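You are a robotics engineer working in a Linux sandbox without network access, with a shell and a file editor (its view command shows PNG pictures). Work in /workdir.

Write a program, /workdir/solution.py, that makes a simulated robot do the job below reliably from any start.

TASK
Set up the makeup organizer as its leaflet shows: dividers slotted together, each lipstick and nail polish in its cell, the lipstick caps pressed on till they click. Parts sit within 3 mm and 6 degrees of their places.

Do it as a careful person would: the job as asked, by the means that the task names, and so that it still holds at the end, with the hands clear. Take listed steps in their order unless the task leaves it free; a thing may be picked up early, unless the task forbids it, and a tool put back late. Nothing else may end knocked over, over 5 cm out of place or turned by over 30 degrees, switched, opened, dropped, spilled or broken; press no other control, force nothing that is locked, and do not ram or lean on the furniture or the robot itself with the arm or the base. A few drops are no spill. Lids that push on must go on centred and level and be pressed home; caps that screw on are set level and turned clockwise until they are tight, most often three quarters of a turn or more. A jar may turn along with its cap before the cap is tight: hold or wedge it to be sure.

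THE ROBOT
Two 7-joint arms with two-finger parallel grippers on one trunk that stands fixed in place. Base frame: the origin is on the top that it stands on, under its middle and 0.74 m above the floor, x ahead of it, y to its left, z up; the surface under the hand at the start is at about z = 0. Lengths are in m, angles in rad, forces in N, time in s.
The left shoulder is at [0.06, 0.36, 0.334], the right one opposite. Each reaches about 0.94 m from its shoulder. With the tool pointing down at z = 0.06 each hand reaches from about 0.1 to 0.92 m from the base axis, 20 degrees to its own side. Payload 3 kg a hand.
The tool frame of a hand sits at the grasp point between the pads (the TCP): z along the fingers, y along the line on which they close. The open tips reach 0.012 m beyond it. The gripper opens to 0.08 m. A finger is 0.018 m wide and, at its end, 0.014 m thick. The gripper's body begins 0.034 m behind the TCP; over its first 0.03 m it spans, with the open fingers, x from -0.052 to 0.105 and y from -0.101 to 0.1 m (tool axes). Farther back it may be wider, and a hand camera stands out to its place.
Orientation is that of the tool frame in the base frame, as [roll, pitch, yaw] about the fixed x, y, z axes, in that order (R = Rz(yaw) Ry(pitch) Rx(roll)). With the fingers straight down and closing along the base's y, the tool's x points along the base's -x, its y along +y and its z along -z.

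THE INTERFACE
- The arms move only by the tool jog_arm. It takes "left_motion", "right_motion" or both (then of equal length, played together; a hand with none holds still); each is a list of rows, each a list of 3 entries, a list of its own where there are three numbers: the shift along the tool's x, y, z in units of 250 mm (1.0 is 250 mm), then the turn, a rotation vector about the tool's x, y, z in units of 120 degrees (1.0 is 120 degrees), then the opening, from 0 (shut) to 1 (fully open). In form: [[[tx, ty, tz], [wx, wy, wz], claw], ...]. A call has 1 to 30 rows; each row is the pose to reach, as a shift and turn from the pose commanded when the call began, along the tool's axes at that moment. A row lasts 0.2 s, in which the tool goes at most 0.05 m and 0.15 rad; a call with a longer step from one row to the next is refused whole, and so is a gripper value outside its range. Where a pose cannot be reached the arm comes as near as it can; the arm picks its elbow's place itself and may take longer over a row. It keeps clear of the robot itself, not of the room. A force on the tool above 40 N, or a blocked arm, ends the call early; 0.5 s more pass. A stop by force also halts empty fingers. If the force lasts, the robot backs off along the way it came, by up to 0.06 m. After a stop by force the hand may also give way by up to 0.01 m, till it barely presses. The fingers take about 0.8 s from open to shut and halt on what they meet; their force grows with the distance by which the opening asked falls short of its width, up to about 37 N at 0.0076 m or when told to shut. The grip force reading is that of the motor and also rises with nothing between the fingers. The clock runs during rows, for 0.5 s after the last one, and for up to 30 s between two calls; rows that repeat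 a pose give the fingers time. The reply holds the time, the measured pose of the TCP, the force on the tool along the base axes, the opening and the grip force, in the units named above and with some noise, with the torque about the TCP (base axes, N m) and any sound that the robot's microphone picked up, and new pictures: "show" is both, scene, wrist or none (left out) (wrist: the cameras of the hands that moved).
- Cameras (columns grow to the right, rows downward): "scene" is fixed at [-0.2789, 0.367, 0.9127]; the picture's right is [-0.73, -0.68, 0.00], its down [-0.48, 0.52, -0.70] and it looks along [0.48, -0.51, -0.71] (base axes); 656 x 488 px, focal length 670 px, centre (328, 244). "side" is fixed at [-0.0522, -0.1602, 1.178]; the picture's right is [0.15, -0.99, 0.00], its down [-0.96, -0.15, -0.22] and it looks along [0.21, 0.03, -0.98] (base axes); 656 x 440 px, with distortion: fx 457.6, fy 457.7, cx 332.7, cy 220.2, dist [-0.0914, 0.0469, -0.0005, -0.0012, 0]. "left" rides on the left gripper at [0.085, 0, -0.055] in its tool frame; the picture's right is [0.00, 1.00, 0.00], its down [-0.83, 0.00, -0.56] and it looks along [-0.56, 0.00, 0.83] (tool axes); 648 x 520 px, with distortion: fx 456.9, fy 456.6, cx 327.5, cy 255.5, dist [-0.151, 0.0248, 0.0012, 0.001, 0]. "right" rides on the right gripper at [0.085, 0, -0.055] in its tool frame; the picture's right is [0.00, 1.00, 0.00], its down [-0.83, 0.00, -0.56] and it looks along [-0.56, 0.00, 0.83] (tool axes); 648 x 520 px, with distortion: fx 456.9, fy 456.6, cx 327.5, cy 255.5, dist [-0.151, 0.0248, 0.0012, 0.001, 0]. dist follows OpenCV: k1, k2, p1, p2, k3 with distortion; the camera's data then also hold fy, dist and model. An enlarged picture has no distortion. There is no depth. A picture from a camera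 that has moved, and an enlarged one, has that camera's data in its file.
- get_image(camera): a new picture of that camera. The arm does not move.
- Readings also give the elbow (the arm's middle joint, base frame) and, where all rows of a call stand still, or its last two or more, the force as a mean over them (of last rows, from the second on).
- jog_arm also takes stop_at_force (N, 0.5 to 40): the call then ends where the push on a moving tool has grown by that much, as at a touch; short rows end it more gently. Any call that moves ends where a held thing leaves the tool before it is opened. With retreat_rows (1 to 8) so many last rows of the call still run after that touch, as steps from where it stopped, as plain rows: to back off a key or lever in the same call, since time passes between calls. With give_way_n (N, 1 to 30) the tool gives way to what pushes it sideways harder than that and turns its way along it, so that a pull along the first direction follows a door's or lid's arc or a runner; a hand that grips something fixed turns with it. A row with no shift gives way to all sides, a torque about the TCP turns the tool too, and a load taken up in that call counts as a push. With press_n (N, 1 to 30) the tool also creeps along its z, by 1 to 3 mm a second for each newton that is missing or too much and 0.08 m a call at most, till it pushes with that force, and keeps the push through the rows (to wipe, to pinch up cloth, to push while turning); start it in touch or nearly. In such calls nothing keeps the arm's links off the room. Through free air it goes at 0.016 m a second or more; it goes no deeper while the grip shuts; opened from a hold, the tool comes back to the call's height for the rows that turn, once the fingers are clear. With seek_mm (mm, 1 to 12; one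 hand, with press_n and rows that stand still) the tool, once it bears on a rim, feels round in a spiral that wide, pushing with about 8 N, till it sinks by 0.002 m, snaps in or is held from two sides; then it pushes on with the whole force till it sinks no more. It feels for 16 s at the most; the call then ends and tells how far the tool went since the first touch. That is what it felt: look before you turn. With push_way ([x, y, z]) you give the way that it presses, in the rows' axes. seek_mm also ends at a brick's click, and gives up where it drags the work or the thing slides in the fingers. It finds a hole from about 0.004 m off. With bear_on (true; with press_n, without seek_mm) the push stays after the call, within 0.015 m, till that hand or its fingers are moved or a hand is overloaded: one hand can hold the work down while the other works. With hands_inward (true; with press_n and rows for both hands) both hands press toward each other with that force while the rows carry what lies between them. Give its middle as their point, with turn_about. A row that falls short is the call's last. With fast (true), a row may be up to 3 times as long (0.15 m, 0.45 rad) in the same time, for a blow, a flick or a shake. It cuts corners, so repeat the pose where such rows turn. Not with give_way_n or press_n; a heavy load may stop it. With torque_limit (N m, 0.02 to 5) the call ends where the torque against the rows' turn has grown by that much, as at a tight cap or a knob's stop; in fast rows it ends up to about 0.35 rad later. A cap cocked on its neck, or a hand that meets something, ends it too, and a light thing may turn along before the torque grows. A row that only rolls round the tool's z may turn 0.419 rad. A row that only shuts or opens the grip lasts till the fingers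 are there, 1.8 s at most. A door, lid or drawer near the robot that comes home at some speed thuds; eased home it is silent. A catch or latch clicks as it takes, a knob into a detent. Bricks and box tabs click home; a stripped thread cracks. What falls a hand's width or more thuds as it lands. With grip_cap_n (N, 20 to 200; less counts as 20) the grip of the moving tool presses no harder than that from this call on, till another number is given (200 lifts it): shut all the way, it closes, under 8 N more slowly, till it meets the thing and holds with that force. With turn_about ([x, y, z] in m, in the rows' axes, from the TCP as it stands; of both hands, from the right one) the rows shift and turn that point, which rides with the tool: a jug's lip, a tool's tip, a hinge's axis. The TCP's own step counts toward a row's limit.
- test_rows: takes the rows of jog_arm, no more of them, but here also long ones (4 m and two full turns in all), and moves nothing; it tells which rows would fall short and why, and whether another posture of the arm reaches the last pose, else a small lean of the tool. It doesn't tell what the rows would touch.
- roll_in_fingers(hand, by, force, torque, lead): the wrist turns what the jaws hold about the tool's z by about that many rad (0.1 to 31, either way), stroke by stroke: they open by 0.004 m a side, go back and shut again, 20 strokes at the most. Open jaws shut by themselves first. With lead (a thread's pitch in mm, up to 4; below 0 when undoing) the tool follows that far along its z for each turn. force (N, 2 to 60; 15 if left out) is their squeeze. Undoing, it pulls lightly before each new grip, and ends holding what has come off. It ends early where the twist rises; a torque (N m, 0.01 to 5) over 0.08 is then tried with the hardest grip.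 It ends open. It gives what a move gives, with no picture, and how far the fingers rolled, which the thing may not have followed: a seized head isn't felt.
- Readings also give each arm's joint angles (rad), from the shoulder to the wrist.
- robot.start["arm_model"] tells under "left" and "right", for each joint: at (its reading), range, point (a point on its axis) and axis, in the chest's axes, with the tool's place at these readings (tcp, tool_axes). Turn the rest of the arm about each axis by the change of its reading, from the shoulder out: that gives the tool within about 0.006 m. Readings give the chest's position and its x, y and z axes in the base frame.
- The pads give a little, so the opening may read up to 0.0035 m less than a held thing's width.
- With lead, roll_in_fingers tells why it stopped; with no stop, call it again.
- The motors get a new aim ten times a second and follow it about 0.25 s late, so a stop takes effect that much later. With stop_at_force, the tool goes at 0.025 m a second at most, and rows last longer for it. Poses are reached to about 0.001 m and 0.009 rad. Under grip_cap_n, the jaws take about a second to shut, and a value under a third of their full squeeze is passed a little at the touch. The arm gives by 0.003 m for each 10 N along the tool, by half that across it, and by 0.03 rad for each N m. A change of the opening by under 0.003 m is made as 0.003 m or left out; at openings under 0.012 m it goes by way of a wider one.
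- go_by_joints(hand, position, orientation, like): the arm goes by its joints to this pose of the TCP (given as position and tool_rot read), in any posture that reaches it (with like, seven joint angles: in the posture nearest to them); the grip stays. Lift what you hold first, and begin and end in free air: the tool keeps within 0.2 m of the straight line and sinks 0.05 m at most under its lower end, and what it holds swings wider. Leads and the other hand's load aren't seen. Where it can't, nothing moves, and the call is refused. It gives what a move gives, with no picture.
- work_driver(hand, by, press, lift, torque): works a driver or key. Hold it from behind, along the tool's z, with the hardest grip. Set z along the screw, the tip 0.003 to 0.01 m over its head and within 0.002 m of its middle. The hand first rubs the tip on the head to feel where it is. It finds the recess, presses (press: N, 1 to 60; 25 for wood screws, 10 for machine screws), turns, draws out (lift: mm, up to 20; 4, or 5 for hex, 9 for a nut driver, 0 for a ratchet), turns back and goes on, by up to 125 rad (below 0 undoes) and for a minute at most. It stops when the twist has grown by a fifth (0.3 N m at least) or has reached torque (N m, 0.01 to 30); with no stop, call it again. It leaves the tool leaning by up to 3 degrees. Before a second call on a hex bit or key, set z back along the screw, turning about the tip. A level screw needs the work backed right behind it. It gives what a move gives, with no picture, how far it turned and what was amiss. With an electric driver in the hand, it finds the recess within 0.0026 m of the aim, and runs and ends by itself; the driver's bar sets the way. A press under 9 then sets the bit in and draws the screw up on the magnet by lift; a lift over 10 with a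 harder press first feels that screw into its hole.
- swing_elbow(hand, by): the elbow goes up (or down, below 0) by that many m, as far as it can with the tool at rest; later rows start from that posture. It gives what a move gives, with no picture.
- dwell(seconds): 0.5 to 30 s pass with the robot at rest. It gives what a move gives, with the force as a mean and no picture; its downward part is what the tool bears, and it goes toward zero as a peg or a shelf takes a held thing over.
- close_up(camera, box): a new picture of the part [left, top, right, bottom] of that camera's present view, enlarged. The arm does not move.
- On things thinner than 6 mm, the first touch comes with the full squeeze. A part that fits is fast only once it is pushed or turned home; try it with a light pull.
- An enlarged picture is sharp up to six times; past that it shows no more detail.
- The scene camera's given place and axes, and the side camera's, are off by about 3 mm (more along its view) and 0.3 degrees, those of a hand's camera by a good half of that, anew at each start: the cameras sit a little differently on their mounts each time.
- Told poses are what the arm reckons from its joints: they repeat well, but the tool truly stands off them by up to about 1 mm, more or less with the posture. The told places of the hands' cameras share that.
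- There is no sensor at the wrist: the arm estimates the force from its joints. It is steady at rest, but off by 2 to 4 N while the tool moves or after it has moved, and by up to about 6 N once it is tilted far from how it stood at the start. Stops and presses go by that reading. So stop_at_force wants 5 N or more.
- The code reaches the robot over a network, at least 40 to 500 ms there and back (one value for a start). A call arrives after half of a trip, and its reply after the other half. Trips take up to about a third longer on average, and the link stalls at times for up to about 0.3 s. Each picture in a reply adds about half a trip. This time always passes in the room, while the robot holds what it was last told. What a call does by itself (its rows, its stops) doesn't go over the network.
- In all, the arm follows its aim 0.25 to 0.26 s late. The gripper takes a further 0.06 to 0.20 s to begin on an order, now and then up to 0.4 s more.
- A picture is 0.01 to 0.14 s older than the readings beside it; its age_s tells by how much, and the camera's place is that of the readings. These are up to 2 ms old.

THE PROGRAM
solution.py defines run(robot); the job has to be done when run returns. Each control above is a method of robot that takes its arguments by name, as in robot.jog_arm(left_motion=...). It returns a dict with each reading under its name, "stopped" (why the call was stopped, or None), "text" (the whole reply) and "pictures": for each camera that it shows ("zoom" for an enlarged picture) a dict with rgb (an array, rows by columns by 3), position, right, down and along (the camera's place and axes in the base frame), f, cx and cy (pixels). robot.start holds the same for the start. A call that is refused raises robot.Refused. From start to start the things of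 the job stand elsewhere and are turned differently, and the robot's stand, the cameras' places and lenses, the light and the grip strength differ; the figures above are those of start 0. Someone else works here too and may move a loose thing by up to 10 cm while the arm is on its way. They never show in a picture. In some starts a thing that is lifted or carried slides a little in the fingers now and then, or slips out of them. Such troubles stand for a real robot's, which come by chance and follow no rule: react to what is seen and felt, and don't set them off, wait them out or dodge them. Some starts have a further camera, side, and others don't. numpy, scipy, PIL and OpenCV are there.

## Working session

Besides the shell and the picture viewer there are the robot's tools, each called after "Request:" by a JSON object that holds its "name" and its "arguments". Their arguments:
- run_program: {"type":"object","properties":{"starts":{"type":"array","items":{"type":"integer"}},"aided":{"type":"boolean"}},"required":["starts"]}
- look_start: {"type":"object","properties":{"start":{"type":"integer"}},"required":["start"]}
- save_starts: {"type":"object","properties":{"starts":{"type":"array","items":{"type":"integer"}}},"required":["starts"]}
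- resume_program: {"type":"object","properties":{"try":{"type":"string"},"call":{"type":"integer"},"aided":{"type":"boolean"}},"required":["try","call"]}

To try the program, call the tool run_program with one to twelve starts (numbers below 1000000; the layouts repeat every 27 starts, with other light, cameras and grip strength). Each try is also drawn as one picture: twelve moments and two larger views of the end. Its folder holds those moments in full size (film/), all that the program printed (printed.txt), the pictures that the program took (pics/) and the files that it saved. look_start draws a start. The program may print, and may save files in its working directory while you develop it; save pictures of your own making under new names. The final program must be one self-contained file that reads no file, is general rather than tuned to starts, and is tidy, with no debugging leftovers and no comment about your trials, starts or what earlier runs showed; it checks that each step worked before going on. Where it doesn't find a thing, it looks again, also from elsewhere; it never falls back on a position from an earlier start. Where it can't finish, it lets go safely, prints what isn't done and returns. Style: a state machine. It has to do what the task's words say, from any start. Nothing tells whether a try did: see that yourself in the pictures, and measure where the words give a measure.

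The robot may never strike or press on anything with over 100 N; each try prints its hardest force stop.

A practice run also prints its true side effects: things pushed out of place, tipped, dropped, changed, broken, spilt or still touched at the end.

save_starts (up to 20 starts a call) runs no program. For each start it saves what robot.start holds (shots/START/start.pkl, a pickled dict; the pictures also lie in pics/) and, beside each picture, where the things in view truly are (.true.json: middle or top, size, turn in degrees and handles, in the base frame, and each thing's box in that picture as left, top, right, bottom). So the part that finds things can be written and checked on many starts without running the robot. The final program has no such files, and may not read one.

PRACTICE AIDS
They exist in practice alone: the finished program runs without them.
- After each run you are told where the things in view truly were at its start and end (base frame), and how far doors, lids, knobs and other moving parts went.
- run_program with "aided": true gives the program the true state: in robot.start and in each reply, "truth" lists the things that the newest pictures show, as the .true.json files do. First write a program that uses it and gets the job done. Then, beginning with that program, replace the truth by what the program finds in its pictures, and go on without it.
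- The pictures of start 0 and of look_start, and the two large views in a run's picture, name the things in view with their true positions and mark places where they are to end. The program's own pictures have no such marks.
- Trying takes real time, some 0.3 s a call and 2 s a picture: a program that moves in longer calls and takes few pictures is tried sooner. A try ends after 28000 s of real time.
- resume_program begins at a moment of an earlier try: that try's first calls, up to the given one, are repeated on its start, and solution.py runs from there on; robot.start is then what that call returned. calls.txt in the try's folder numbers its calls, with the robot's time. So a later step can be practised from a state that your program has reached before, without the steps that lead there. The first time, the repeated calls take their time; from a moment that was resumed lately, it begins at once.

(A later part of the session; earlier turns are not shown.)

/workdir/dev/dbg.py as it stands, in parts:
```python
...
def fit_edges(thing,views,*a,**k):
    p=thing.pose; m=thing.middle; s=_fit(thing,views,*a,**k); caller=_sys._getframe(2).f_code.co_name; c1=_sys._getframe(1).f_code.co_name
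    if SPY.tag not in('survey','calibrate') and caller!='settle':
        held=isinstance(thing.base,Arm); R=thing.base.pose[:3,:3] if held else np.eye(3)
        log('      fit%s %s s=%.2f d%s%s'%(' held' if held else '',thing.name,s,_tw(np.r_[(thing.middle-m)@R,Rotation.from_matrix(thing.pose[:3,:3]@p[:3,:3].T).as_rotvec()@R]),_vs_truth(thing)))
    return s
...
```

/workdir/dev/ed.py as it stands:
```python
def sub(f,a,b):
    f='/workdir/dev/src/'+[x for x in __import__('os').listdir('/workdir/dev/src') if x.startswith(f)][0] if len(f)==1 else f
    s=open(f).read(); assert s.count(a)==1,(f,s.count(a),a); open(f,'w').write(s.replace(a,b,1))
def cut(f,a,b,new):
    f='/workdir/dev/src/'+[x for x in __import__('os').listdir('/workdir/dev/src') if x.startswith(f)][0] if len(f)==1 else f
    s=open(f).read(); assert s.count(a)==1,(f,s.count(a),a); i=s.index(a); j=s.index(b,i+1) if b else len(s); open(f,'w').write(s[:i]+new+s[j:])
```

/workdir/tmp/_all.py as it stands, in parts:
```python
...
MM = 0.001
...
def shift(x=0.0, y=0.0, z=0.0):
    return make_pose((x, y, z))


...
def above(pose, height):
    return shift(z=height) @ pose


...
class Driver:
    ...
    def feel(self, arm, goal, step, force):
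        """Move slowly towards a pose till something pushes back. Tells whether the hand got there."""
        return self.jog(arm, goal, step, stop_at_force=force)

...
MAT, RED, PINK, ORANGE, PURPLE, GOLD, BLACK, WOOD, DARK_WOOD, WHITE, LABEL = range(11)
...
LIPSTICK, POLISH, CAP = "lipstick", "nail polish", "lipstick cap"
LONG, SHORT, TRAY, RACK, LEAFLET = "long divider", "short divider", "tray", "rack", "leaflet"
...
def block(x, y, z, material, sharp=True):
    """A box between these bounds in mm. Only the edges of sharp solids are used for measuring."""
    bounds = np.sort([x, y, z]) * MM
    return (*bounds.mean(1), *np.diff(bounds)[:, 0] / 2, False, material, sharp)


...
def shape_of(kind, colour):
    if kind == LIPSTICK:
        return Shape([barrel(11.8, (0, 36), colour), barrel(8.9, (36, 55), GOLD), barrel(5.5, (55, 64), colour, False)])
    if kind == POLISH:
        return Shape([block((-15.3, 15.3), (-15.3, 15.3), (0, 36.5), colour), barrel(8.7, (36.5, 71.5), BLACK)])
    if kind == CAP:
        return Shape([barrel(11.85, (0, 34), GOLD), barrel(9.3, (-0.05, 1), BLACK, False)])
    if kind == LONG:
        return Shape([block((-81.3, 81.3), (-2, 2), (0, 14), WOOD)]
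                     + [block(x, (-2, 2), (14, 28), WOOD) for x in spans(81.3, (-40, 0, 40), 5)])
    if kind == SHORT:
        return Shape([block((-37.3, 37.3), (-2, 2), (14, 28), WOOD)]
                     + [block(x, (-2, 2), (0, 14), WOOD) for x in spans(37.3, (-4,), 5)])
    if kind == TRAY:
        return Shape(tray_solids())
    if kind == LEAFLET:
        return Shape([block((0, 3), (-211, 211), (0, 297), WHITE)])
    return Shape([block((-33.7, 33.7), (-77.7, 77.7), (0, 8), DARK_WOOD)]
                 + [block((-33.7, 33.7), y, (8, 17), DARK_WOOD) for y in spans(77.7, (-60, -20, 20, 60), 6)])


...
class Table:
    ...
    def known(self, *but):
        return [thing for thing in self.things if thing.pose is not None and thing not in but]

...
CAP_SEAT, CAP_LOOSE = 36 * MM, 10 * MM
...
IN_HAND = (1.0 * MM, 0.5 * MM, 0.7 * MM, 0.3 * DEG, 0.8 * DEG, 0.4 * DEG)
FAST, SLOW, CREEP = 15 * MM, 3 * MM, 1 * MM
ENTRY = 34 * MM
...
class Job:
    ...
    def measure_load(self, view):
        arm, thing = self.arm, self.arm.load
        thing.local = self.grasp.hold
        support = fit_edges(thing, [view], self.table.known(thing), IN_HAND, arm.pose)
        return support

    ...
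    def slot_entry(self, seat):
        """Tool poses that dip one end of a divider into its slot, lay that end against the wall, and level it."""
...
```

```bash
cd /workdir/dev && cat src/h_job.py dbg.py show.py ed.py lg build.sh; cat t15.py; cat lib.py
```

```text
# ---------------------------------------------------------------- the job

OVERVIEW = [(0.4, 0.22), (0.15, -0.04), (0.45, -0.1), (0.3, -0.3), (0.2, -0.56), (0.55, -0.55)]
CALIBRATION_VIEWS = [(0.17, 0, 0), (0.33, 34, 90), (0.2, 60, 180), (0.2, -12, 270), (0.3, 62, 0), (0.17, 34, 180),
                     (0.3, -8, 90)]
IN_HAND = (1.0 * MM, 0.5 * MM, 0.7 * MM, 0.3 * DEG, 0.8 * DEG, 0.4 * DEG)
FAST, SLOW, CREEP = 15 * MM, 3 * MM, 1 * MM
ENTRY = 34 * MM
MOST_SETBACKS = 40


class Job:
    """A state machine: each state is a method that does one step and returns the next state."""

    def __init__(self, robot):
        self.table = Table()
        self.driver = Driver(robot, self.table)
        self.room = self.driver.room
        self.places = leaflet_places(self.table)
        self.place = self.arm = self.grasp = self.target = None
        self.setbacks = 0
        self.views = []

    def run(self):
        state = self.survey
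        while state:
            try:
                state = state()
            except Setback as setback:
                print("setback:", setback)
                self.setbacks += 1
                state = self.recover if self.setbacks < MOST_SETBACKS else self.finish

    # ---- looking

    def planner(self):
        return Planner(self.room, self.driver.shunned)

    def look(self, arm):
        view = self.driver.picture(arm)
        self.table.update([view])
        return view

    def view_of(self, point, distance, arms, pitches=(34, 22, 46, 10), yaws=CIRCLE[::2]):
        """Bring a camera to look at a point and take a picture, or return None."""
        balls, options = self.room.obstacles(), []
        for rank, pitch in enumerate(pitches):
            for arm, yaw in itertools.product(arms, yaws):
                pose = viewing_pose(point, distance, yaw, pitch * DEG)
                if min(self.room.hand_gap(pose, FULL_OPENING, balls), self.room.hand_height(pose, 0) - 0.04) > 0.02:
                    found = self.room.best_posture(arm, [pose], shun=self.driver.shunned)
                    if found:
                        options.append((found[0] + 0.3 * rank + 0.1 * abs(found[1] - arm.joints).max(), arm, found[1]))
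            if any(option[0] < 0.3 * rank + 0.6 for option in options):
                break
        for _, arm, joints in sorted(options, key=lambda option: option[0])[:3]:
            if self.driver.try_to_bring(arm, joints):
                return self.driver.picture(arm)
        return None

    def survey(self):
        left, right = self.driver.arms
        for arm in self.driver.arms:
            self.driver.jog(arm, above(arm.aim, max(0, 0.35 - arm.pose[Z, 3])))
        views = [self.view_of((x, y, 0), 0.46, [left if y > -0.2 else right]) for x, y in OVERVIEW]
        self.views = [view for view in views if view]
        self.table.update(self.views)
        return self.calibrate

    def calibrate(self):
        tray = self.table.tray
        for arm in self.driver.arms[::-1]:
            views = [self.view_of(tray.middle, distance, [arm], (pitch, (pitch + 34) / 2),
                                  heading(tray.pose[:3, X]) + np.radians([yaw, yaw - 35, yaw + 35]))
                     for distance, pitch, yaw in CALIBRATION_VIEWS]
            views = [view for view in views if view]
            miss = calibrate(arm, views, self.table)
            print("calibrated", arm.name, len(views), miss)
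        for thing in self.table.known(tray, self.table.leaflet):
            if thing.base is None:
                self.table.measure(thing, showing(thing, self.views))
        return self.choose

    def search(self):
        spots = [thing.last_seen[:2, 3] for thing in self.table.lost() if thing.last_seen is not None] + OVERVIEW
        for x, y in spots:
            view = self.view_of((x, y, 0), 0.42, self.driver.arms)
            if view:
                self.table.update([view])
            if not self.table.lost():
                return self.choose
        raise Setback("not found: " + ", ".join(thing.name for thing in self.table.lost()))

    # ---- one part

    def choose(self):
        if self.table.lost():
            return self.search
        self.place = place = next((place for place in self.places if not place.is_done()), None)
        if place is None:
            return self.finish
        if place.occupant():
            return self.press
        placed = [other.occupant() for other in self.places]
        things = [part for part in place.parts if part not in placed]
        planner = self.planner()
        pick = planner.direct_pick(things, place) or planner.relay_pick(things, place)
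        if pick is None:
            pick, self.place = planner.clearing_pick(things), None
        if pick is None:
            raise Setback("no way to take the " + things[0].name)
        self.arm, self.grasp, self.target = pick.reach.arm, pick.grasp, pick.reach
        return self.approach

    def approach(self):
        driver, arm, grasp, thing = self.driver, self.arm, self.grasp, self.grasp.thing
        driver.set_opening(arm, grasp.opening)
        grip = inverse(thing.pose) @ grasp.pose
        driver.bring(arm, self.target.joints)
        pose = grasp.pose
        for _ in range(3):
            view = self.look(arm)
            if thing.pose is None:
                raise Setback("the %s is not where it was" % thing.name)
            if thing.base is not None:
                self.table.measure(thing.base, [view])
            for other in self.table.known(self.table.leaflet, thing):
                if other.base is None and norm(other.middle - thing.middle) < 0.1:
                    self.table.measure(other, showing(other, [view]))
            support = self.table.measure(thing, [view])
            before, pose = pose, thing.pose @ grip
            change = twist_between(before, pose)
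            if norm(change[:3]) > 15 * MM or norm(change[3:]) > 12 * DEG:
                return self.choose
            if self.room.hand_gap(pose, grasp.opening, self.room.obstacles()) < 1.2 * MM:
                return self.choose
            driver.jog(arm, above(pose, HOVER), FAST)
            if norm(change[:3]) < 2.5 * MM and norm(change[3:]) < 2 * DEG:
                self.grasp = grasp._replace(pose=pose)
                return self.take
        raise Setback("the %s could not be measured" % thing.name)

    def take(self):
        driver, arm, grasp, thing = self.driver, self.arm, self.grasp, self.grasp.thing
        if not driver.feel(arm, grasp.pose, SLOW, 12):
            raise Setback("the hand met something on its way to the " + thing.name)
        driver.set_opening(arm, 0)
        if not max(grasp.width - 4.5 * MM, 0.6 * MM) < arm.gap < grasp.width + 2 * MM:
            driver.set_opening(arm, grasp.opening)
            raise Setback("the fingers did not close on the " + thing.name)
        miss = twist_between(arm.pose, grasp.pose)
        thing.base, thing.local, thing.clicked = arm, twist_pose(miss * (1, 0, 1, 0, 1, 0)) @ grasp.hold, False
        self.grasp = grasp._replace(hold=thing.local)
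        arm.load, arm.held_gap = thing, arm.gap
        driver.jog(arm, above(grasp.pose, 30 * MM), SLOW)
        driver.jog(arm, above(grasp.pose, HOVER), FAST)
        return self.carry

    def measure_load(self, view):
        arm, thing = self.arm, self.arm.load
        thing.local = self.grasp.hold
        support = fit_edges(thing, [view], self.table.known(thing), IN_HAND, arm.pose)
        return support

    def carry(self):
        arm, place, planner = self.arm, self.place, self.planner()
        self.measure_load(self.look(arm))
        self.target = place and planner.put_in(arm, self.grasp, place)
        state = self.insert if self.target else self.set_down
        self.target = self.target or planner.put_aside(arm, self.grasp, place)[1]
        if self.target is None:
            raise Setback("no way to put down the " + arm.load.name)
        self.driver.bring(arm, self.target.joints)
        return state

    def aim_at_place(self):
        """Measure the tray and the held thing in one picture. Gives the tool pose at which the thing is in place."""
        arm, place, table = self.arm, self.place, self.table
        view = self.look(arm)
        if table.tray.pose is None:
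            raise Setback("the tray is not where it was")
        table.measure(table.tray, [view])
        if place.kind == CAP:
            table.measure(place.lipstick, [view])
        self.measure_load(view)
        thing = arm.load
        goal = min(place.poses(), key=lambda pose: norm(twist_between(pose, thing.pose)[3:]))
        if thing.is_round:
            goal = goal @ turn(Z, twist_between(goal, thing.pose)[5])
        return goal @ inverse(thing.local)

    def slot_entry(self, seat):
        """Tool poses that dip one end of a divider into its slot, lay that end against the wall, and level it."""
        thing = self.arm.load
        end = np.sign(thing.local[X, X]) * thing.shape.bounds[1, X]
        corner = seat @ thing.local @ shift(x=end)
        return [corner @ shift(x=np.sign(end) * outward * MM, z=height * MM) @ turn(Y, rise * MM / (2 * end))
                @ shift(x=-end) @ inverse(thing.local)
                for outward, height, rise in ((-1.5, 30, 8), (-1.5, 18, 8), (1.5, 18, 8), (1.5, 18, 0))]

    def insert(self):
        driver, arm, place, thing = self.driver, self.arm, self.place, self.arm.load
        seat = self.aim_at_place()
        driver.jog(arm, above(seat, arm.aim[Z, 3] - seat[Z, 3]), FAST)
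        if not driver.feel(arm, above(seat, ENTRY), SLOW, 12):
            raise Setback("the %s met something above the tray" % thing.name)
        seat = self.aim_at_place()
        end = CAP_LOOSE if place.kind == CAP else -2.5 * MM
        way = self.slot_entry(seat) if place.kind in (LONG, SHORT) else [above(seat, ENTRY - 3 * MM)]
        if all(driver.feel(arm, pose, CREEP, 8) for pose in way):
            driver.feel(arm, above(seat, end) if len(way) == 1 else above(way[-1], end + seat[Z, 3] - way[-1][Z, 3]), CREEP, 8)
        left = arm.pose[Z, 3] - seat[Z, 3]
        print("inserted", thing.name, "left %.1f" % (left * 1e3))
        if left > max(end, 0) + 2.5 * MM:
            raise Setback("the %s did not go in" % thing.name)
        self.let_go(self.table.tray)
        if place.kind == CAP:
            thing.pose = above(thing.pose, -CAP_LOOSE)
        return self.check

    def set_down(self):
        arm, thing = self.arm, self.arm.load
        self.measure_load(self.look(arm))
        pose = self.target.pose
        drop = (pose @ thing.local)[Z, 3] + thing.shape.lowest((pose @ thing.local)[:3, :3])
        pose = above(pose, -drop)
        self.driver.feel(arm, above(pose, 6 * MM), SLOW, 12)
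        self.driver.feel(arm, above(pose, -1.5 * MM), CREEP, 6)
        self.let_go(None)
        return self.check

    def let_go(self, base):
        driver, arm, thing = self.driver, self.arm, self.arm.load
        arm.load = None
        thing.put_on(base, thing.pose)
        driver.set_opening(arm, self.grasp.width + RELEASE_PLAY)
        start = arm.aim
        driver.jog(arm, above(start, 30 * MM), SLOW)
        driver.jog(arm, above(start, HOVER), FAST)

    def check(self):
        thing, table = self.grasp.thing, self.table
        view = self.look(self.arm)
        if thing.pose is None:
            raise Setback("the %s is not where it was put" % thing.name)
        if thing.base is not None:
            table.measure(thing.base, [view])
        table.measure(thing, [view])
        return self.choose

    def press(self):
        driver, place, planner = self.driver, self.place, self.planner()
        cap = place.occupant()
        top = shift(*apply(place.poses()[0], (0, 0, cap.shape.bounds[1, Z] + 12 * MM)))
        balls = self.room.obstacles(cap)
        poses = [top @ turn(Z, heading(self.table.tray.pose[:3, X]) + yaw) @ TOOL_DOWN for yaw in CIRCLE[::2]]
        reaches = [planner.reach(arm, pose) for arm in driver.arms for pose in poses
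                   if self.room.hand_gap(pose, 0, balls) > 3 * MM]
        reach = min((reach for reach in reaches if reach), key=lambda reach: reach.cost + (reach.arm is not self.arm))
        self.arm = arm = reach.arm
        driver.set_opening(arm, 0)
        driver.bring(arm, reach.joints)
        driver.feel(arm, above(reach.pose, 22 * MM), SLOW, 12)
        driver.feel(arm, above(reach.pose, -14 * MM), CREEP, 30)
        print("pressed", (arm.pose[Z, 3] - reach.pose[Z, 3]) * 1e3)
        cap.clicked = True
        driver.jog(arm, above(reach.pose, HOVER), FAST)
        return self.choose

    def recover(self):
        for arm in self.driver.arms:
            if arm.pose[Z, 3] < 0.11:
                self.driver.jog(arm, above(arm.aim, 30 * MM), SLOW)
                self.driver.jog(arm, above(arm.aim, 0.05), FAST)
        return self.carry if self.arm and self.arm.load else self.choose

    def finish(self):
        for arm in self.driver.arms:
            self.driver.park(arm)
        for place in self.places:
            if not place.is_done():
                print("not done:", place.name)


def run(robot):
    Job(robot).run()


# ---- dev only
import pickle, time as _time, os, sys as _sys, builtins as _b, traceback as _tb
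np.set_printoptions(precision=3, suppress=True, linewidth=200)
_LOG=open('log.txt','w',buffering=1); _T0=_time.time()
def log(*a): _b.print(*a,file=_LOG)
def print(*a): log('>>',*a); (_b.print(*a) if str(a[0]).startswith(('setback','not done','END')) else None)
def short(r): return ' | '.join(l for l in r['text'].split('\n') if not l.startswith(('left_','right_','chest','time','left joints','right joints','truth','stops so far')))[:260]
def _mm(v): return '['+' '.join('%.1f'%(x*1e3) for x in v)+']'
def _tw(t): return _mm(t[:3])+'('+' '.join('%.2f'%(x/DEG) for x in t[3:])+')'
class Spy:
    def __init__(s, robot):
        s.r=robot; s.start=robot.start; s.Refused=robot.Refused; s.n=0; s.last=robot.start; s.truth=robot.start.get('truth'); s.tag=''; s.pic=None
    def __getattr__(s, name):
        def f(**kw):
            s.flush()
            try: r=getattr(s.r,name)(**kw)
            except s.Refused as e:
                log('  REFUSED',name,e); raise
            s.n+=1
            if r.get('truth'): s.truth=r['truth']
            if 'time' in r and name!='get_image':
                s.last=r
                h=kw.get('hand') or ('left' if 'left_motion' in kw else 'right')
                extra=short(r)
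                if extra or r['stopped'] or (name=='jog_arm' and s.tag not in('survey','calibrate')):
                    log('    #%d %.1f %s %s p%s F%s gap %.1f/%.0f %s'%(s.n,r['time'],name[:3],h[0],_mm(r[h+'_position']),r[h+'_ft_force'],r[h+'_finger_gap']*1e3,r[h+'_grasp_force'],extra))
            for c,p in r.get('pictures',{}).items():
                d={k:v for k,v in p.items() if k!='rgb'}
                d['png']=cv2.imencode('.png',p['rgb'][:,:,::-1])[1]
                d['camera']=kw.get('camera');d['truth']=r.get('truth');d['tag']=s.tag
                d['state']={k:v for k,v in s.last.items() if k.startswith(('left_','right_'))}
                d['n']=s.n; d['before']=s.model(); s.pic=d; log('    #%d picture'%s.n)
            return r
        return f
    def model(s):
        T=s.job.table; idx=lambda b: None if b is None else b.name if isinstance(b,Arm) else T.things.index(b)
        return dict(things=[(idx(t.base),None if t.local is None else t.local.copy(),t.clicked) for t in T.things],arms={a.name:(a.mount_error.copy(),a.mat_tint,a.held_gap,a.opening) for a in s.job.driver.arms})
    def flush(s):
        if s.pic: s.pic['after']=s.model(); pickle.dump(s.pic,open('p%04d.pkl'%s.pic['n'],'wb')); s.pic=None
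def _vs_truth(th):
    c=[np.array(t['centre']) for t in (SPY.truth or []) if t['name']==(th.name if th.kind!=TRAY else 'makeup organizer')]
    if not c or th.pose is None: return ''
    return ' vs truth '+_mm(min((th.middle-x for x in c),key=norm))
_fit=fit_edges
def fit_edges(thing,views,*a,**k):
    p=thing.pose; m=thing.middle; s=_fit(thing,views,*a,**k); caller=_sys._getframe(2).f_code.co_name; c1=_sys._getframe(1).f_code.co_name
    if SPY.tag not in('survey','calibrate') and caller!='settle':
        held=isinstance(thing.base,Arm); R=thing.base.pose[:3,:3] if held else np.eye(3)
        log('      fit%s %s s=%.2f d%s%s'%(' held' if held else '',thing.name,s,_tw(np.r_[(thing.middle-m)@R,Rotation.from_matrix(thing.pose[:3,:3]@p[:3,:3].T).as_rotvec()@R]),_vs_truth(thing)))
    return s
_lose=Thing.lose
def _lose2(s): log('      LOST',s.name); _lose(s)
Thing.lose=_lose2
_find=Table.find
def _find2(s,t,v):
    r=_find(s,t,v)
    if r and SPY.tag!='survey': log('      FOUND',t.name,_mm(t.middle),'up',t.pose[2,:3],_vs_truth(t))
    return r
Table.find=_find2
class Stop(BaseException): pass
def _wrap(name):
    f=getattr(Job,name)
    def g(s):
        SPY.tag=name
        log('%s [%.0fs real %.0fs] %s'%(name.upper(),SPY.last['time'],_time.time()-_T0,'%s %s tilt %.0f'%(s.grasp.thing.name,s.arm.name,tilt(s.target.pose)/DEG) if name in('approach','insert','set_down') else ''))
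        HOOK(s,name)
        return f(s)
    g.__name__=name; setattr(Job,name,g)
for _n in STATES if 'STATES' in globals() else 'survey calibrate search choose approach take carry insert set_down check press recover finish inspect hand_over'.split():
    if hasattr(Job,_n): _wrap(_n)
def HOOK(job,name):
    if job.setbacks>=LIMIT: raise Stop
LIMIT=6
def run(robot):
    global SPY
    SPY=Spy(robot); job=SPY.job=Job(SPY)
    try: job.run()
    except Stop: print('END stopped by dev hook')
    except Exception: log(_tb.format_exc()); print('END crash',_tb.format_exc()[-300:])
    SPY.flush(); print('END t=%.0f real=%.0f setbacks=%d'%(SPY.last['time'],_time.time()-_T0,job.setbacks))
from lib import *
import sys
def restore(p,which='after'):
    arms=mkarms(); m=p[which]; T=Table()
    for n,a in arms.items(): a.mount_error,a.mat_tint,a.held_gap,a.opening=m['arms'][n]
    v=mkview(p,arms)
    for t,(b,l,c) in zip(T.things,m['things']):
        t.base=None if b is None else arms[b] if isinstance(b,str) else T.things[b]; t.local=l; t.clicked=c
        if isinstance(b,str): arms[b].load=t
    return T,v,arms
def getpic(run,n):
    p=pickle.load(open(glob.glob('/workdir/runs/%s*/p%04d.pkl'%(run,int(n)))[0],'rb')); p['rgb']=cv2.imdecode(p['png'],1)[:,:,::-1].copy(); return p
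if __name__=='__main__':
    ims=[];labs=[]; run=sys.argv[1]
    for a in sys.argv[2:]:
        if '_' in a: run=a; continue
        a=a.split(':'); n=a[0].rstrip('br'); p=getpic(run,n); T,v,arms=restore(p,'before' if 'b' in a[0] else 'after')
        box=tuple(map(int,a[1].split(','))) if len(a)>1 else (0,0,648,520)
        ims.append(overlay(v,[] if 'r' in a[0] else [t for t in T.known() if t.kind!=LEAFLET],box=box,k=700/(box[2]-box[0]))); labs.append(a[0]+' '+p['tag'])
    mont(ims,'/workdir/tmp/m.png',min(len(ims),2 if len(ims)<5 else 3),1 if len(ims)<5 else 0.75,labs)
def sub(f,a,b):
    f='/workdir/dev/src/'+[x for x in __import__('os').listdir('/workdir/dev/src') if x.startswith(f)][0] if len(f)==1 else f
    s=open(f).read(); assert s.count(a)==1,(f,s.count(a),a); open(f,'w').write(s.replace(a,b,1))
def cut(f,a,b,new):
    f='/workdir/dev/src/'+[x for x in __import__('os').listdir('/workdir/dev/src') if x.startswith(f)][0] if len(f)==1 else f
    s=open(f).read(); assert s.count(a)==1,(f,s.count(a),a); i=s.index(a); j=s.index(b,i+1) if b else len(s); open(f,'w').write(s[:i]+new+s[j:])
#!/bin/bash
# lg run [from] [to] : compact log
grep -v "jog [lr] p[^s]*$\|picture$" /workdir/runs/$1*/log.txt | sed -n "${2:-1},${3:-400}p" | sed 's/the force on the tool changed by as much as was asked; the commanded.*got//; s/^ *//' | cut -c1-${4:-170}
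#!/bin/bash
# build.sh files...
cd /workdir/dev; cat "$@" > ../solution.py; python3 -m py_compile ../solution.py
from lib import *
import sys
def scene(st):
    T=Table(); arms=list(mkarms().values())
    for a in arms: a.read(START); a.joints=PARKED.copy()
    tr=truth_things(ALLT[st]); 
    for th in T.things:
        c=[u for u in tr if u.name==th.name]
        if c: th.put_on(None,c[0].pose); tr.remove(c[0])
    T.leaflet.pose=shift(0.52,-0.07,0)@turn(Y,30*DEG)
    return T,Room(arms,T)
def desc(r): return '%s p%.0f c%.1f'%(r.arm.name[0],tilt(r.pose)/DEG,r.cost)
for st in map(int,sys.argv[1:]):
    T,room=scene(st); places=leaflet_places(T); out=[]; t0=time.time()
    for pl in places:
        for k in range(4):
            P=Planner(room,[]); t=time.time()
            things=[p for p in pl.parts if p.pose is not None and p.base is None]
            if not things: break
            pick=P.direct_pick(things,pl); how='D'; target=pl
            if not pick: pick=P.relay_pick(things,pl); how='R'
            if not pick: pick=P.clearing_pick(things); how='C'; target=None
            if not pick: out.append(pl.name+' NONE'); break
            g=pick.grasp; arm=pick.reach.arm
            put=P.put_in(arm,g,pl) if how=='D' else P.put_aside(arm,g,target)[1]
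            out.append('%s%s %s>%s %.0fs'%(g.thing.kind[0]+g.thing.kind[-1],how,desc(pick.reach),desc(put)[2:],time.time()-t))
            g.thing.put_on(T.tray if how=='D' else None,above(put.pose@g.hold,-CAP_LOOSE if how=='D' and pl.kind==CAP else 0))
            if how=='D': g.thing.clicked=True; assert pl.is_done(); break
    print(st,'%.0fs'%(time.time()-t0),' | '.join(out))
import glob,os,pickle,time
_src=''.join(open(f).read() for f in sorted(glob.glob(os.path.dirname(os.path.abspath(__file__))+'/src/*.py')))
open('/workdir/tmp/_all.py','w').write(_src)
exec(compile(_src,'/workdir/tmp/_all.py','exec'))
from load import loadrun; from mont import mont
np.set_printoptions(precision=3, suppress=True, linewidth=200)
ALLT=pickle.load(open('/workdir/dev/allt.pkl','rb'))
START=pickle.load(open('/workdir/shots/0/start.pkl','rb'))
def mkarms(): return {n:Arm(n,START) for n in('left','right')}
def mkview(p,arms):
    for a in arms.values(): a.read(p['state'])
    a=arms[p['camera']]; o=[b for b in arms.values() if b is not a][0]
    v=View(p,a,np.concatenate([TRUNK,a.balls()[BALL_LINK<=1],o.balls()])); v.rgb=p['rgb']; v.size=np.array(v.rgb.shape[1::-1]); return v
def truth_things(T):
    out=[]
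    inv={v:k for k,v in COLOURS.items()}
    for t in T:
        n=t['name'];c=np.array(t['centre']);col=inv.get(n.split()[0])
        kind={'makeup organizer':TRAY}.get(n,n if not col else n.split(' ',1)[1])
        try: th=Thing(kind,col)
        except Exception: continue
        if kind not in (TRAY,LONG,SHORT,CAP,LIPSTICK,POLISH): continue
        R=turn(Z,t['yaw']*DEG)
        if kind==CAP and t['tilt']>45: R=R@turn(Y,t['tilt']*DEG)
        th.pose=shift(*c)@R@shift(*-th.shape.middle); out.append(th)
    return out
def overlay(view,things,sel=None,box=None,k=3,margin=12):
    im=view.rgb[:,:,::-1].astype(np.uint8)
    os_=[Outline(t,view,[o for o in things if o is not t],2) for t in (sel or things)]
    if box is None:
        px=np.concatenate([o.pixels for o in os_]+[np.zeros((0,2))])
        if not len(px): return im
        lo=np.maximum(px.min(0)-margin,0).astype(int);hi=np.minimum(px.max(0)+margin,view.size).astype(int)
    else: lo,hi=np.array(box[:2]),np.array(box[2:])
    if k>20: k=k/(hi-lo).max()
    im=im[lo[1]:hi[1],lo[0]:hi[0]]; im=np.clip(im*(200/max(np.percentile(im,98),60)),0,255).astype(np.uint8)
    im=cv2.resize(im,None,fx=k,fy=k,interpolation=cv2.INTER_CUBIC)
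    for o in os_:
        s=o.support(np.zeros(len(o.points)))
        for p,v in zip(o.pixels,s):
            q=((p-lo+0.5)*k-0.5)*16
            cv2.circle(im,(int(q[0]),int(q[1])),16,(255,255,0) if v>0.5 else (0,0,255),-1,cv2.LINE_AA,4)
    return im
```

```bash
cd /workdir/dev && cat > /tmp/e.py <<'EOF'
from ed import *
sub('d','block((-33.7, 33.7), y, (8, 17), DARK_WOOD)','block((-33.7, 33.7), y, (8, 18), DARK_WOOD)')
cut('h','    def measure_load(self, view):','    def carry','''    def measure_load(self, view):
        arm, thing = self.arm, self.arm.load
        others, best = self.table.known(thing), (-1, None)
        for y in (0, -1.5, 1.5, -3, 3):
            thing.local = shift(y=y * MM) @ self.grasp.hold
            support = fit_edges(thing, [view], others, IN_HAND, arm.pose, 1.5 * MM)
            best = max(best, (support, thing.local), key=lambda fit: fit[0])
            if support > 0.8:
                break
        support, thing.local = best
        self.grasp = self.grasp._replace(hold=shift(y=(thing.local - self.grasp.hold)[Y, 3]) @ self.grasp.hold)
        return support

''')
cut('h','        end = CAP_LOOSE if place.kind == CAP else -2.5 * MM','        left = arm.pose','''        end = CAP_LOOSE if place.kind == CAP else -2.5 * MM
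        way = self.slot_entry(seat) if place.kind in (LONG, SHORT) else [above(seat, ENTRY - 3 * MM)]
        way.append(above(way[-1], end + seat[Z, 3] - way[-1][Z, 3]))
        all(driver.feel(arm, pose, CREEP, 8) for pose in way)
''')
EOF
python3 /tmp/e.py 2>&1 || PYTHONPATH=. python3 /tmp/e.py; ./build.sh src/*.py dbg.py; cat /workdir/runs/012*/calls.txt | sed -n '145,152p' | cut -c1-200
```

```text
Traceback (most recent call last):
  File "/tmp/e.py", line 1, in <module>
    from ed import *
ModuleNotFoundError: No module named 'ed'
145 259.3 s jog_arm
146 259.5 s get_image
147 261.3 s go_by_joints
148 263.0 s go_by_joints
149 263.2 s get_image
150 264.4 s jog_arm
151 268.4 s jog_arm
152 268.6 s get_image
```

Request:
{"name": "run_program", "arguments": {"starts": [2,4], "aided": true}}

```text
start 2: the program ran to its end; ended at 797 s after 409 calls; force stops 0; side effects: mk cap2 is still touched; picture: runs/013_start2/film.png
truly, at the start (base frame, m): makeup organizer middle [0.299, -0.044, 0.017], turned 81.0 degrees; long divider middle [0.416, 0.136, 0.022], turned -118.0 degrees; short divider middle [0.38, 0.155, 0.022], turned -118.0 degrees; short divider middle [0.345, 0.173, 0.022], turned -118.0 degrees; short divider middle [0.309, 0.192, 0.022], turned -118.0 degrees; red lipstick middle [0.377, -0.434, 0.033], turned -173.0 degrees; red nail polish middle [0.287, -0.362, 0.036], turned 64.0 degrees; pink lipstick middle [0.152, -0.227, 0.033], turned -91.0 degrees; pink nail polish middle [0.461, -0.145, 0.036], turned -63.0 degrees; orange lipstick middle [0.382, -0.584, 0.033], turned 165.0 degrees; orange nail polish middle [0.627, -0.397, 0.036], turned -27.0 degrees; purple lipstick middle [0.141, -0.465, 0.033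], turned -19.0 degrees; purple nail polish middle [0.237, -0.191, 0.036], turned -138.0 degrees; lipstick cap middle [0.266, -0.424, 0.012], turned -74.0 degrees; lipstick cap middle [0.273, -0.571, 0.012], turned 143.0 degrees; lipstick cap middle [0.421, -0.283, 0.012], turned -141.0 degrees
truly, at the end (base frame, m): makeup organizer middle [0.299, -0.044, 0.017], turned 79.0 degrees; long divider middle [0.303, -0.044, 0.024], turned 79.0 degrees; short divider middle [0.299, -0.044, 0.024], turned 169.0 degrees; short divider middle [0.291, -0.083, 0.024], turned 169.0 degrees; short divider middle [0.307, -0.005, 0.024], turned 169.0 degrees; red lipstick middle [0.308, -0.106, 0.043], turned -154.0 degrees; red nail polish middle [0.287, -0.362, 0.036], turned 64.0 degrees; pink lipstick middle [0.315, -0.066, 0.043], turned -42.0 degrees; pink nail polish middle [0.461, -0.145, 0.036], turned -63.0 degrees; orange lipstick middle [0.323, -0.028, 0.043], turned 124.0 degrees; orange nail polish middle [0.627, -0.397, 0.036], turned -27.0 degrees; purple lipstick middle [0.331, 0.011, 0.043], turned 135.0 degrees; purple nail polish middle [0.237, -0.191, 0.036], turned -138.0 degrees; lipstick cap middle [0.308, -0.106, 0.063], turned 50.0 degrees; lipstick cap middle [0.273, -0.571, 0.012], turned 143.0 degrees; lipstick cap middle [0.316, -0.065, 0.082], turned 46.0 degrees
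setback: the short divider did not go in
setback: the right arm found no way
setback: the lipstick cap did not go in
setback: the lipstick cap did not go in
setback: the lipstick cap did not go in
setback: the lipstick cap did not go in
END stopped by dev hook
END t=797 real=786 setbacks=6

start 4: the program ran to its end; ended at 370 s after 213 calls; force stops 0; side effects: mk short1 is still touched; picture: runs/013_start4/film.png
truly, at the start (base frame, m): makeup organizer middle [0.385, -0.09, 0.017], turned 40.0 degrees; long divider middle [0.362, 0.104, 0.022], turned -115.0 degrees; short divider middle [0.326, 0.121, 0.022], turned -115.0 degrees; short divider middle [0.29, 0.138, 0.022], turned -115.0 degrees; short divider middle [0.253, 0.155, 0.022], turned -115.0 degrees; red lipstick middle [0.398, -0.319, 0.033], turned -154.0 degrees; red nail polish middle [0.496, -0.369, 0.036], turned -161.0 degrees; pink lipstick middle [0.146, 0.026, 0.033], turned 172.0 degrees; pink nail polish middle [0.193, -0.165, 0.036], turned -112.0 degrees; orange lipstick middle [0.296, -0.243, 0.033], turned -162.0 degrees; orange nail polish middle [0.312, -0.331, 0.036], turned -47.0 degrees; purple lipstick middle [0.513, -0.527, 0.033], turned 45.0 degrees; purple nail polish middle [0.377, -0.223, 0.036], turned 164.0 degrees; lipstick cap middle [0.24, -0.475, 0.012], turned -10.0 degrees; lipstick cap middle [0.244, -0.047, 0.012], turned -14.0 degrees; lipstick cap middle [0.459, -0.496, 0.012], turned 103.0 degrees
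truly, at the end (base frame, m): makeup organizer middle [0.39, -0.101, 0.017], turned 47.0 degrees; long divider middle [0.393, -0.103, 0.024], turned -133.0 degrees; short divider middle [0.337, 0.116, 0.022], turned -115.0 degrees; short divider middle [0.364, -0.13, 0.043], turned 136.0 degrees; short divider middle [0.39, -0.101, 0.024], turned 137.0 degrees; red lipstick middle [0.398, -0.319, 0.033], turned -154.0 degrees; red nail polish middle [0.496, -0.369, 0.036], turned -161.0 degrees; pink lipstick middle [0.146, 0.026, 0.033], turned 172.0 degrees; pink nail polish middle [0.193, -0.165, 0.036], turned -112.0 degrees; orange lipstick middle [0.296, -0.243, 0.033], turned -162.0 degrees; orange nail polish middle [0.312, -0.331, 0.036], turned -47.0 degrees; purple lipstick middle [0.513, -0.527, 0.033], turned 45.0 degrees; purple nail polish middle [0.377, -0.223, 0.036], turned 164.0 degrees; lipstick cap middle [0.24, -0.475, 0.012], turned -10.0 degrees; lipstick cap middle [0.244, -0.047, 0.012], turned -14.0 degrees; lipstick cap middle [0.459, -0.496, 0.012], turned 103.0 degrees
setback: the short divider did not go in
setback: the short divider did not go in
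setback: the short divider did not go in
setback: the short divider did not go in
setback: the short divider did not go in
setback: the short divider did not go in
END stopped by dev hook
END t=370 real=363 setbacks=6
```

```bash
cd /workdir/dev; ls -la --time-style=full-iso /workdir/runs/013_start2/log.txt /workdir/runs/013_start4/log.txt /workdir/solution.py; ./lg 013_start4 1 110 150
```

```text
-rw-r--r-- 1 agent agent 44476 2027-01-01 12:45:19.888508584 +0000 /workdir/runs/013_start2/log.txt
-rw-r--r-- 1 agent agent 19885 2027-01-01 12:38:16.956515839 +0000 /workdir/runs/013_start4/log.txt
-rw-r--r-- 1 agent agent 93687 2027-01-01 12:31:42.851489724 +0000 /workdir/solution.py
SURVEY [0s real 0s] 
CALIBRATE [32s real 30s] 
>> calibrated right 7 0.0005536352492796654
>> calibrated left 7 0.00039313765631308277
CHOOSE [117s real 91s] 
APPROACH [117s real 91s] long divider right tilt 0
fit rack s=0.79 d[0.2 -0.8 -0.7](-0.01 0.01 0.26)
fit rack s=0.78 d[0.0 -0.0 -0.6](-0.01 0.01 0.00)
fit long divider s=0.79 d[0.1 -0.6 -0.2](-0.02 0.01 0.03) vs truth [0.9 -2.8 -0.8]
TAKE [140s real 103s] 
CARRY [152s real 114s] 
fit held long divider s=0.36 d[-0.4 1.2 -0.2](-0.02 -0.47 0.17) vs truth [-2.6 0.2 -0.5]
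fit held long divider s=0.77 d[-0.7 -1.1 0.1](0.23 -0.58 0.01) vs truth [1.0 -1.1 -0.8]
fit held long divider s=0.58 d[-0.1 0.6 -0.4](-1.51 -0.25 -0.05) vs truth [-3.5 0.3 -0.4]
fit held long divider s=0.79 d[-0.7 0.3 -0.1](0.24 -0.61 0.07) vs truth [1.0 -1.2 -0.6]
fit held long divider s=0.59 d[-0.3 -0.9 -0.3](-1.44 -0.38 -0.05) vs truth [-3.4 0.5 -0.5]
INSERT [154s real 117s] long divider right tilt 0
fit tray s=0.66 d[0.9 -0.6 -0.6](-0.13 0.06 0.08) vs truth [0.9 -1.5 -1.1]
fit held long divider s=0.83 d[-2.0 0.8 -0.2](0.17 -0.79 0.11) vs truth [0.9 -1.9 -0.5]
fit tray s=0.64 d[-0.2 -0.1 -0.3](-0.12 0.08 0.00) vs truth [0.7 -1.6 -0.8]
fit held long divider s=0.87 d[-1.7 -0.4 -0.0](0.18 -0.58 -0.01) vs truth [1.0 -1.0 -0.6]
>> inserted long divider left -1.0
CHECK [177s real 141s] 
fit tray s=0.69 d[-0.4 -0.4 -0.5](-0.06 0.06 -0.01) vs truth [1.3 -1.0 -1.0]
fit long divider s=0.89 d[-0.3 -0.1 -0.0](-0.01 0.01 -0.00) vs truth [0.8 -2.1 -0.2]
CHOOSE [177s real 142s] 
APPROACH [177s real 143s] short divider right tilt 0
fit rack s=0.47 d[-0.9 0.6 -0.4](-0.09 -0.02 0.38)
fit rack s=0.82 d[1.3 -0.4 -0.5](-0.08 -0.01 0.38)
fit rack s=0.82 d[-0.0 -0.0 -0.5](-0.08 -0.01 0.00)
fit short divider s=0.67 d[0.0 0.1 0.1](-0.01 0.00 -0.05) vs truth [1.4 -2.2 -0.4]
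fit rack s=0.83 d[-0.1 0.4 0.0](-0.00 0.01 -0.01)
fit rack s=0.83 d[-0.0 0.0 0.0](-0.01 0.01 0.00)
fit short divider s=0.67 d[0.2 -0.1 0.1](-0.00 0.00 0.10) vs truth [1.5 -1.9 0.1]
TAKE [188s real 149s] 
CARRY [201s real 158s] 
fit held short divider s=0.65 d[0.2 -1.5 -0.6](0.64 0.40 0.03) vs truth [-1.8 0.7 0.5]
fit held short divider s=0.65 d[0.2 0.0 -0.7](0.62 0.50 -0.00) vs truth [-1.8 0.7 0.6]
fit held short divider s=0.76 d[-0.4 1.2 0.7](-0.09 -0.35 0.01) vs truth [1.8 -1.6 -0.8]
fit held short divider s=0.64 d[0.1 1.5 -0.6](0.56 0.40 0.04) vs truth [-1.8 0.6 0.4]
fit held short divider s=0.76 d[-0.4 -0.2 0.5](-0.13 -0.48 -0.13) vs truth [1.9 -1.6 -0.6]
INSERT [204s real 163s] short divider right tilt 0
fit tray s=0.66 d[0.1 -0.1 -0.5](-0.21 -0.03 -0.04) vs truth [1.4 -1.2 -1.0]
fit held short divider s=0.66 d[0.4 0.6 -0.4](-1.44 0.71 -0.06) vs truth [-2.6 -3.1 2.2]
fit held short divider s=0.65 d[0.3 2.1 -0.2](-1.50 0.29 0.03) vs truth [-2.6 -3.0 1.9]
fit held short divider s=0.65 d[0.3 -0.7 -0.1](-1.18 0.57 -0.46) vs truth [-2.8 -3.1 1.9]
fit held short divider s=0.65 d[1.0 -0.6 1.1](-0.03 -0.43 -0.11) vs truth [1.0 -0.8 0.6]
fit held short divider s=0.44 d[0.4 -2.0 -0.3](-0.29 0.84 -0.04) vs truth [-2.9 -3.3 2.1]
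fit tray s=0.64 d[-0.0 -0.1 -0.4](-0.21 -0.00 0.01) vs truth [1.4 -1.3 -0.9]
fit held short divider s=0.61 d[0.2 0.2 0.4](-1.09 -0.44 -0.82) vs truth [-3.5 -3.4 2.2]
fit held short divider s=0.51 d[0.0 1.4 0.2](-1.41 0.34 -0.04) vs truth [-3.3 -3.1 2.4]
fit held short divider s=0.56 d[-1.0 -1.1 -0.2](-0.62 0.17 -0.85) vs truth [-4.3 -2.7 2.8]
fit held short divider s=0.77 d[1.6 -1.3 1.0](-0.06 0.39 -0.31) vs truth [0.9 -1.6 1.6]
fit held short divider s=0.38 d[0.6 -2.2 -0.5](0.72 0.31 0.26) vs truth [-3.7 -4.1 3.1]
#127 223.7 jog r p[372.9 -78.2 39.8] F[-0.6, -1.2, 2.0] gap 3.2/23 stopped in row 21 (right hand): 
>> inserted short divider left 0.8
CHECK [229s real 188s] 
fit tray s=0.66 d[0.6 -0.6 -0.6](-0.19 0.01 -0.15) vs truth [1.0 -1.8 -1.1]
fit short divider s=0.77 d[0.2 0.1 0.2](0.01 0.01 0.08) vs truth [1.9 -2.5 -0.2]
CHOOSE [229s real 189s] 
APPROACH [229s real 190s] short divider right tilt 0
fit rack s=0.73 d[3.9 -2.0 -0.3](-0.04 0.09 0.04)
fit rack s=0.74 d[-0.0 0.0 -0.3](-0.04 0.09 -0.00)
fit short divider s=0.92 d[0.4 0.2 0.1](0.03 0.09 0.03) vs truth [1.9 -1.5 -0.2]
fit rack s=0.78 d[-0.3 0.1 -0.4](-0.11 -0.04 0.03)
fit rack s=0.78 d[-0.0 -0.0 -0.4](-0.11 -0.04 -0.00)
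fit short divider s=0.81 d[0.5 -0.3 0.1](-0.07 -0.14 -0.12) vs truth [2.1 -1.7 -0.3]
TAKE [237s real 195s] 
CARRY [249s real 203s] 
fit held short divider s=0.20 d[-0.0 -0.5 0.1](-0.02 -0.30 -0.17) vs truth [-1.1 -0.9 -0.1]
fit held short divider s=0.61 d[-0.3 -0.6 -0.1](0.90 -0.06 -0.21) vs truth [-2.7 -0.5 -0.0]
fit held short divider s=0.72 d[-0.4 0.7 0.6](-0.29 -0.44 -0.27) vs truth [1.2 -2.3 -0.7]
fit held short divider s=0.61 d[-0.9 0.9 -0.0](0.82 0.15 -0.18) vs truth [-2.9 -1.0 -0.0]
fit held short divider s=0.73 d[-0.4 -0.7 0.6](-0.31 -0.43 -0.36) vs truth [1.3 -2.3 -0.7]
INSERT [253s real 208s] short divider right tilt 0
fit tray s=0.66 d[-0.1 -0.2 -0.8](-0.11 -0.06 -0.05) vs truth [0.9 -2.0 -1.3]
fit held short divider s=0.58 d[0.8 1.4 -0.1](-1.73 1.08 -0.04) vs truth [-3.7 -3.4 0.0]
fit held short divider s=0.74 d[0.6 -1.5 1.1](0.03 0.32 -0.17) vs truth [-0.5 -0.4 -1.3]
fit held short divider s=0.62 d[0.9 0.0 -0.3](-1.39 0.95 -0.51) vs truth [-3.8 -3.5 0.2]
fit held short divider s=0.75 d[1.6 -0.1 0.8](0.04 0.32 -0.04) vs truth [0.2 -1.1 -1.0]
fit held short divider s=0.55 d[0.9 -1.4 -0.3](-0.90 1.06 -0.55) vs truth [-3.9 -3.6 0.2]
fit tray s=0.65 d[0.3 -0.1 -0.4](-0.14 -0.07 -0.00) vs truth [1.2 -2.1 -0.9]
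fit held short divider s=0.79 d[1.0 -0.1 0.4](-0.09 0.76 0.07) vs truth [0.3 -0.6 -0.6]
fit held short divider s=0.73 d[0.5 1.3 0.2](-0.08 1.13 0.22) vs truth [0.1 -0.1 -0.3]
fit held short divider s=0.63 d[1.8 -1.4 0.4](-0.13 0.35 -0.26) vs truth [0.8 -1.3 -0.5]
fit held short divider s=0.68 d[0.1 -1.4 0.1](0.43 -0.19 0.39) vs truth [3.1 2.9 -0.2]
fit held short divider s=0.42 d[-0.4 1.4 0.1](-1.38 -0.24 0.25) vs truth [-4.0 -2.4 -0.2]
#152 268.1 jog r p[344.2 -105.6 59.3] F[-2.0, -0.2, 2.7] gap 3.2/22 stopped in row 4 (right hand): 
>> inserted short divider left 20.9
>> setback: the short divider did not go in
RECOVER [268s real 227s] 
CARRY [272s real 231s] 
fit held short divider s=0.86 d[1.1 -0.0 1.1](-0.06 0.39 -0.09) vs truth [-0.4 0.2 -1.7]
INSERT [274s real 234s] short divider right tilt 0
fit tray s=0.67 d[0.4 -1.0 -0.9](-0.09 -0.08 0.85) vs truth [1.6 -1.1 -1.4]
fit held short divider s=0.81 d[1.7 -0.1 0.7](0.02 0.55 -0.04) vs truth [0.9 -0.0 -1.3]
fit tray s=0.66 d[-0.2 0.0 -0.3](-0.12 -0.03 -0.01) vs truth [1.4 -1.1 -0.8]
fit held short divider s=0.80 d[1.5 0.2 0.4](-0.10 0.58 -0.03) vs truth [0.4 -0.4 -0.7]
#164 288.1 jog r p[344.4 -107.3 59.0] F[-3.7, 2.5, 3.2] gap 3.2/22 stopped in row 7 (right hand): 
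>> inserted short divider left 20.6
>> setback: the short divider did not go in
RECOVER [288s real 251s] 
CARRY [292s real 256s] 
fit held short divider s=0.87 d[1.5 -0.4 0.9](0.02 0.31 -0.09) vs truth [1.1 -0.7 -1.0]
INSERT [294s real 258s] short divider right tilt 0
fit tray s=0.67 d[0.5 -1.4 -0.7](-0.12 -0.08 0.86) vs truth [0.9 -1.5 -1.2]
fit held short divider s=0.79 d[1.6 0.3 0.6](0.06 0.54 0.02) vs truth [0.6 -0.8 -1.6]
fit held short divider s=0.75 d[1.6 1.7 0.6](0.07 0.58 0.20) vs truth [0.7 -0.7 -1.6]
fit held short divider s=0.80 d[1.6 -1.1 0.7](0.03 0.52 -0.19) vs truth [0.5 -0.8 -1.6]
fit tray s=0.65 d[0.1 0.1 -0.4](-0.19 -0.04 -0.01) vs truth [1.0 -1.3 -0.9]
```

```bash
cd /workdir/dev && grep -n "picture" ../runs/013_start4/log.txt | sed -n '28,45p' | tr '\n' ' '; grep -A14 "#147 " ../runs/013_start4/log.txt | grep -v fit | cut -c1-150; python3 show.py 013_start4 148r:180,150,480,450 148:180,150,480,450 160r:180,150,480,450 160:180,150,480,450
```

```text
87:    #117 picture 94:    #119 picture 103:    #122 picture 120:    #131 picture 126:    #134 picture 131:    #136 picture 142:    #142 picture 149:    #144 picture 158:    #147 picture 176:    #155 picture 179:    #157 picture 184:    #160 picture 197:    #167 picture 200:    #169 picture 207:    #172 picture 220:    #179 picture 223:    #181 picture 228:    #184 picture     #147 picture
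    #148 260.3 jog r p[343.8 -106.8 74.7] F[0.6, 0.1, 1.5] gap 3.2/23 
    #149 263.4 jog r p[344.3 -105.8 64.3] F[-1.9, 0.7, 6.1] gap 3.2/22 
    #150 264.6 jog r p[345.6 -107.2 64.4] F[-5.8, 3.8, 7.1] gap 3.2/24 
    #151 266.7 jog r p[344.1 -105.3 59.5] F[-4.1, -0.5, 9.6] gap 3.2/23 
    #152 268.1 jog r p[344.2 -105.6 59.3] F[-2.0, -0.2, 2.7] gap 3.2/22 stopped in row 4 (right hand): the force on the tool changed by as much as was
>> inserted short divider left 20.9
>> setback: the short divider did not go in
RECOVER [268s real 227s] Traceback (most recent call last):
  File "/workdir/dev/show.py", line 17, in <module>
    a=a.split(':'); n=a[0].rstrip('br'); p=getpic(run,n); T,v,arms=restore(p,'before' if 'b' in a[0] else 'after')
                                           ~~~~~~^^^^^^^
  File "/workdir/dev/show.py", line 12, in getpic
    p=pickle.load(open(glob.glob('/workdir/runs/%s*/p%04d.pkl'%(run,int(n)))[0],'rb')); p['rgb']=cv2.imdecode(p['png'],1)[:,:,::-1].copy(); return p
                       ~~~~~~~~~~~~~~~~~~~~~~~~~~~~~~~~~~~~~~~~~~~~~~~~~~~~~^^^
IndexError: list index out of range
```

```bash
cd /workdir/dev && python3 show.py 013_start4 147r:180,120,480,420 147:180,120,480,420 122r:180,120,480,420 122:180,120,480,420; grep -A12 "#160 " ../runs/013_start4/log.txt | grep -v fit | cut -c1-150
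```

```text
    #160 picture
    #161 281.1 jog r p[344.3 -107.7 74.8] F[1.6, -0.9, 0.5] gap 3.2/23 
    #162 284.3 jog r p[344.6 -107.9 63.9] F[-0.1, -0.9, 4.3] gap 3.2/23 
    #163 285.6 jog r p[345.7 -109.2 63.9] F[-4.5, 2.0, 7.2] gap 3.2/24 
    #164 288.1 jog r p[344.4 -107.3 59.0] F[-3.7, 2.5, 3.2] gap 3.2/22 stopped in row 7 (right hand): the force on the tool changed by as much as was 
>> inserted short divider left 20.6
>> setback: the short divider did not go in
RECOVER [288s real 251s] 
    #165 290.9 jog r p[344.8 -108.9 88.0] F[-0.1, 0.3, 0.3] gap 3.2/23 
    #166 292.4 jog r p[344.8 -109.0 138.1] F[-0.9, -0.7, 0.4] gap 3.2/23 
CARRY [292s real 256s] 
```

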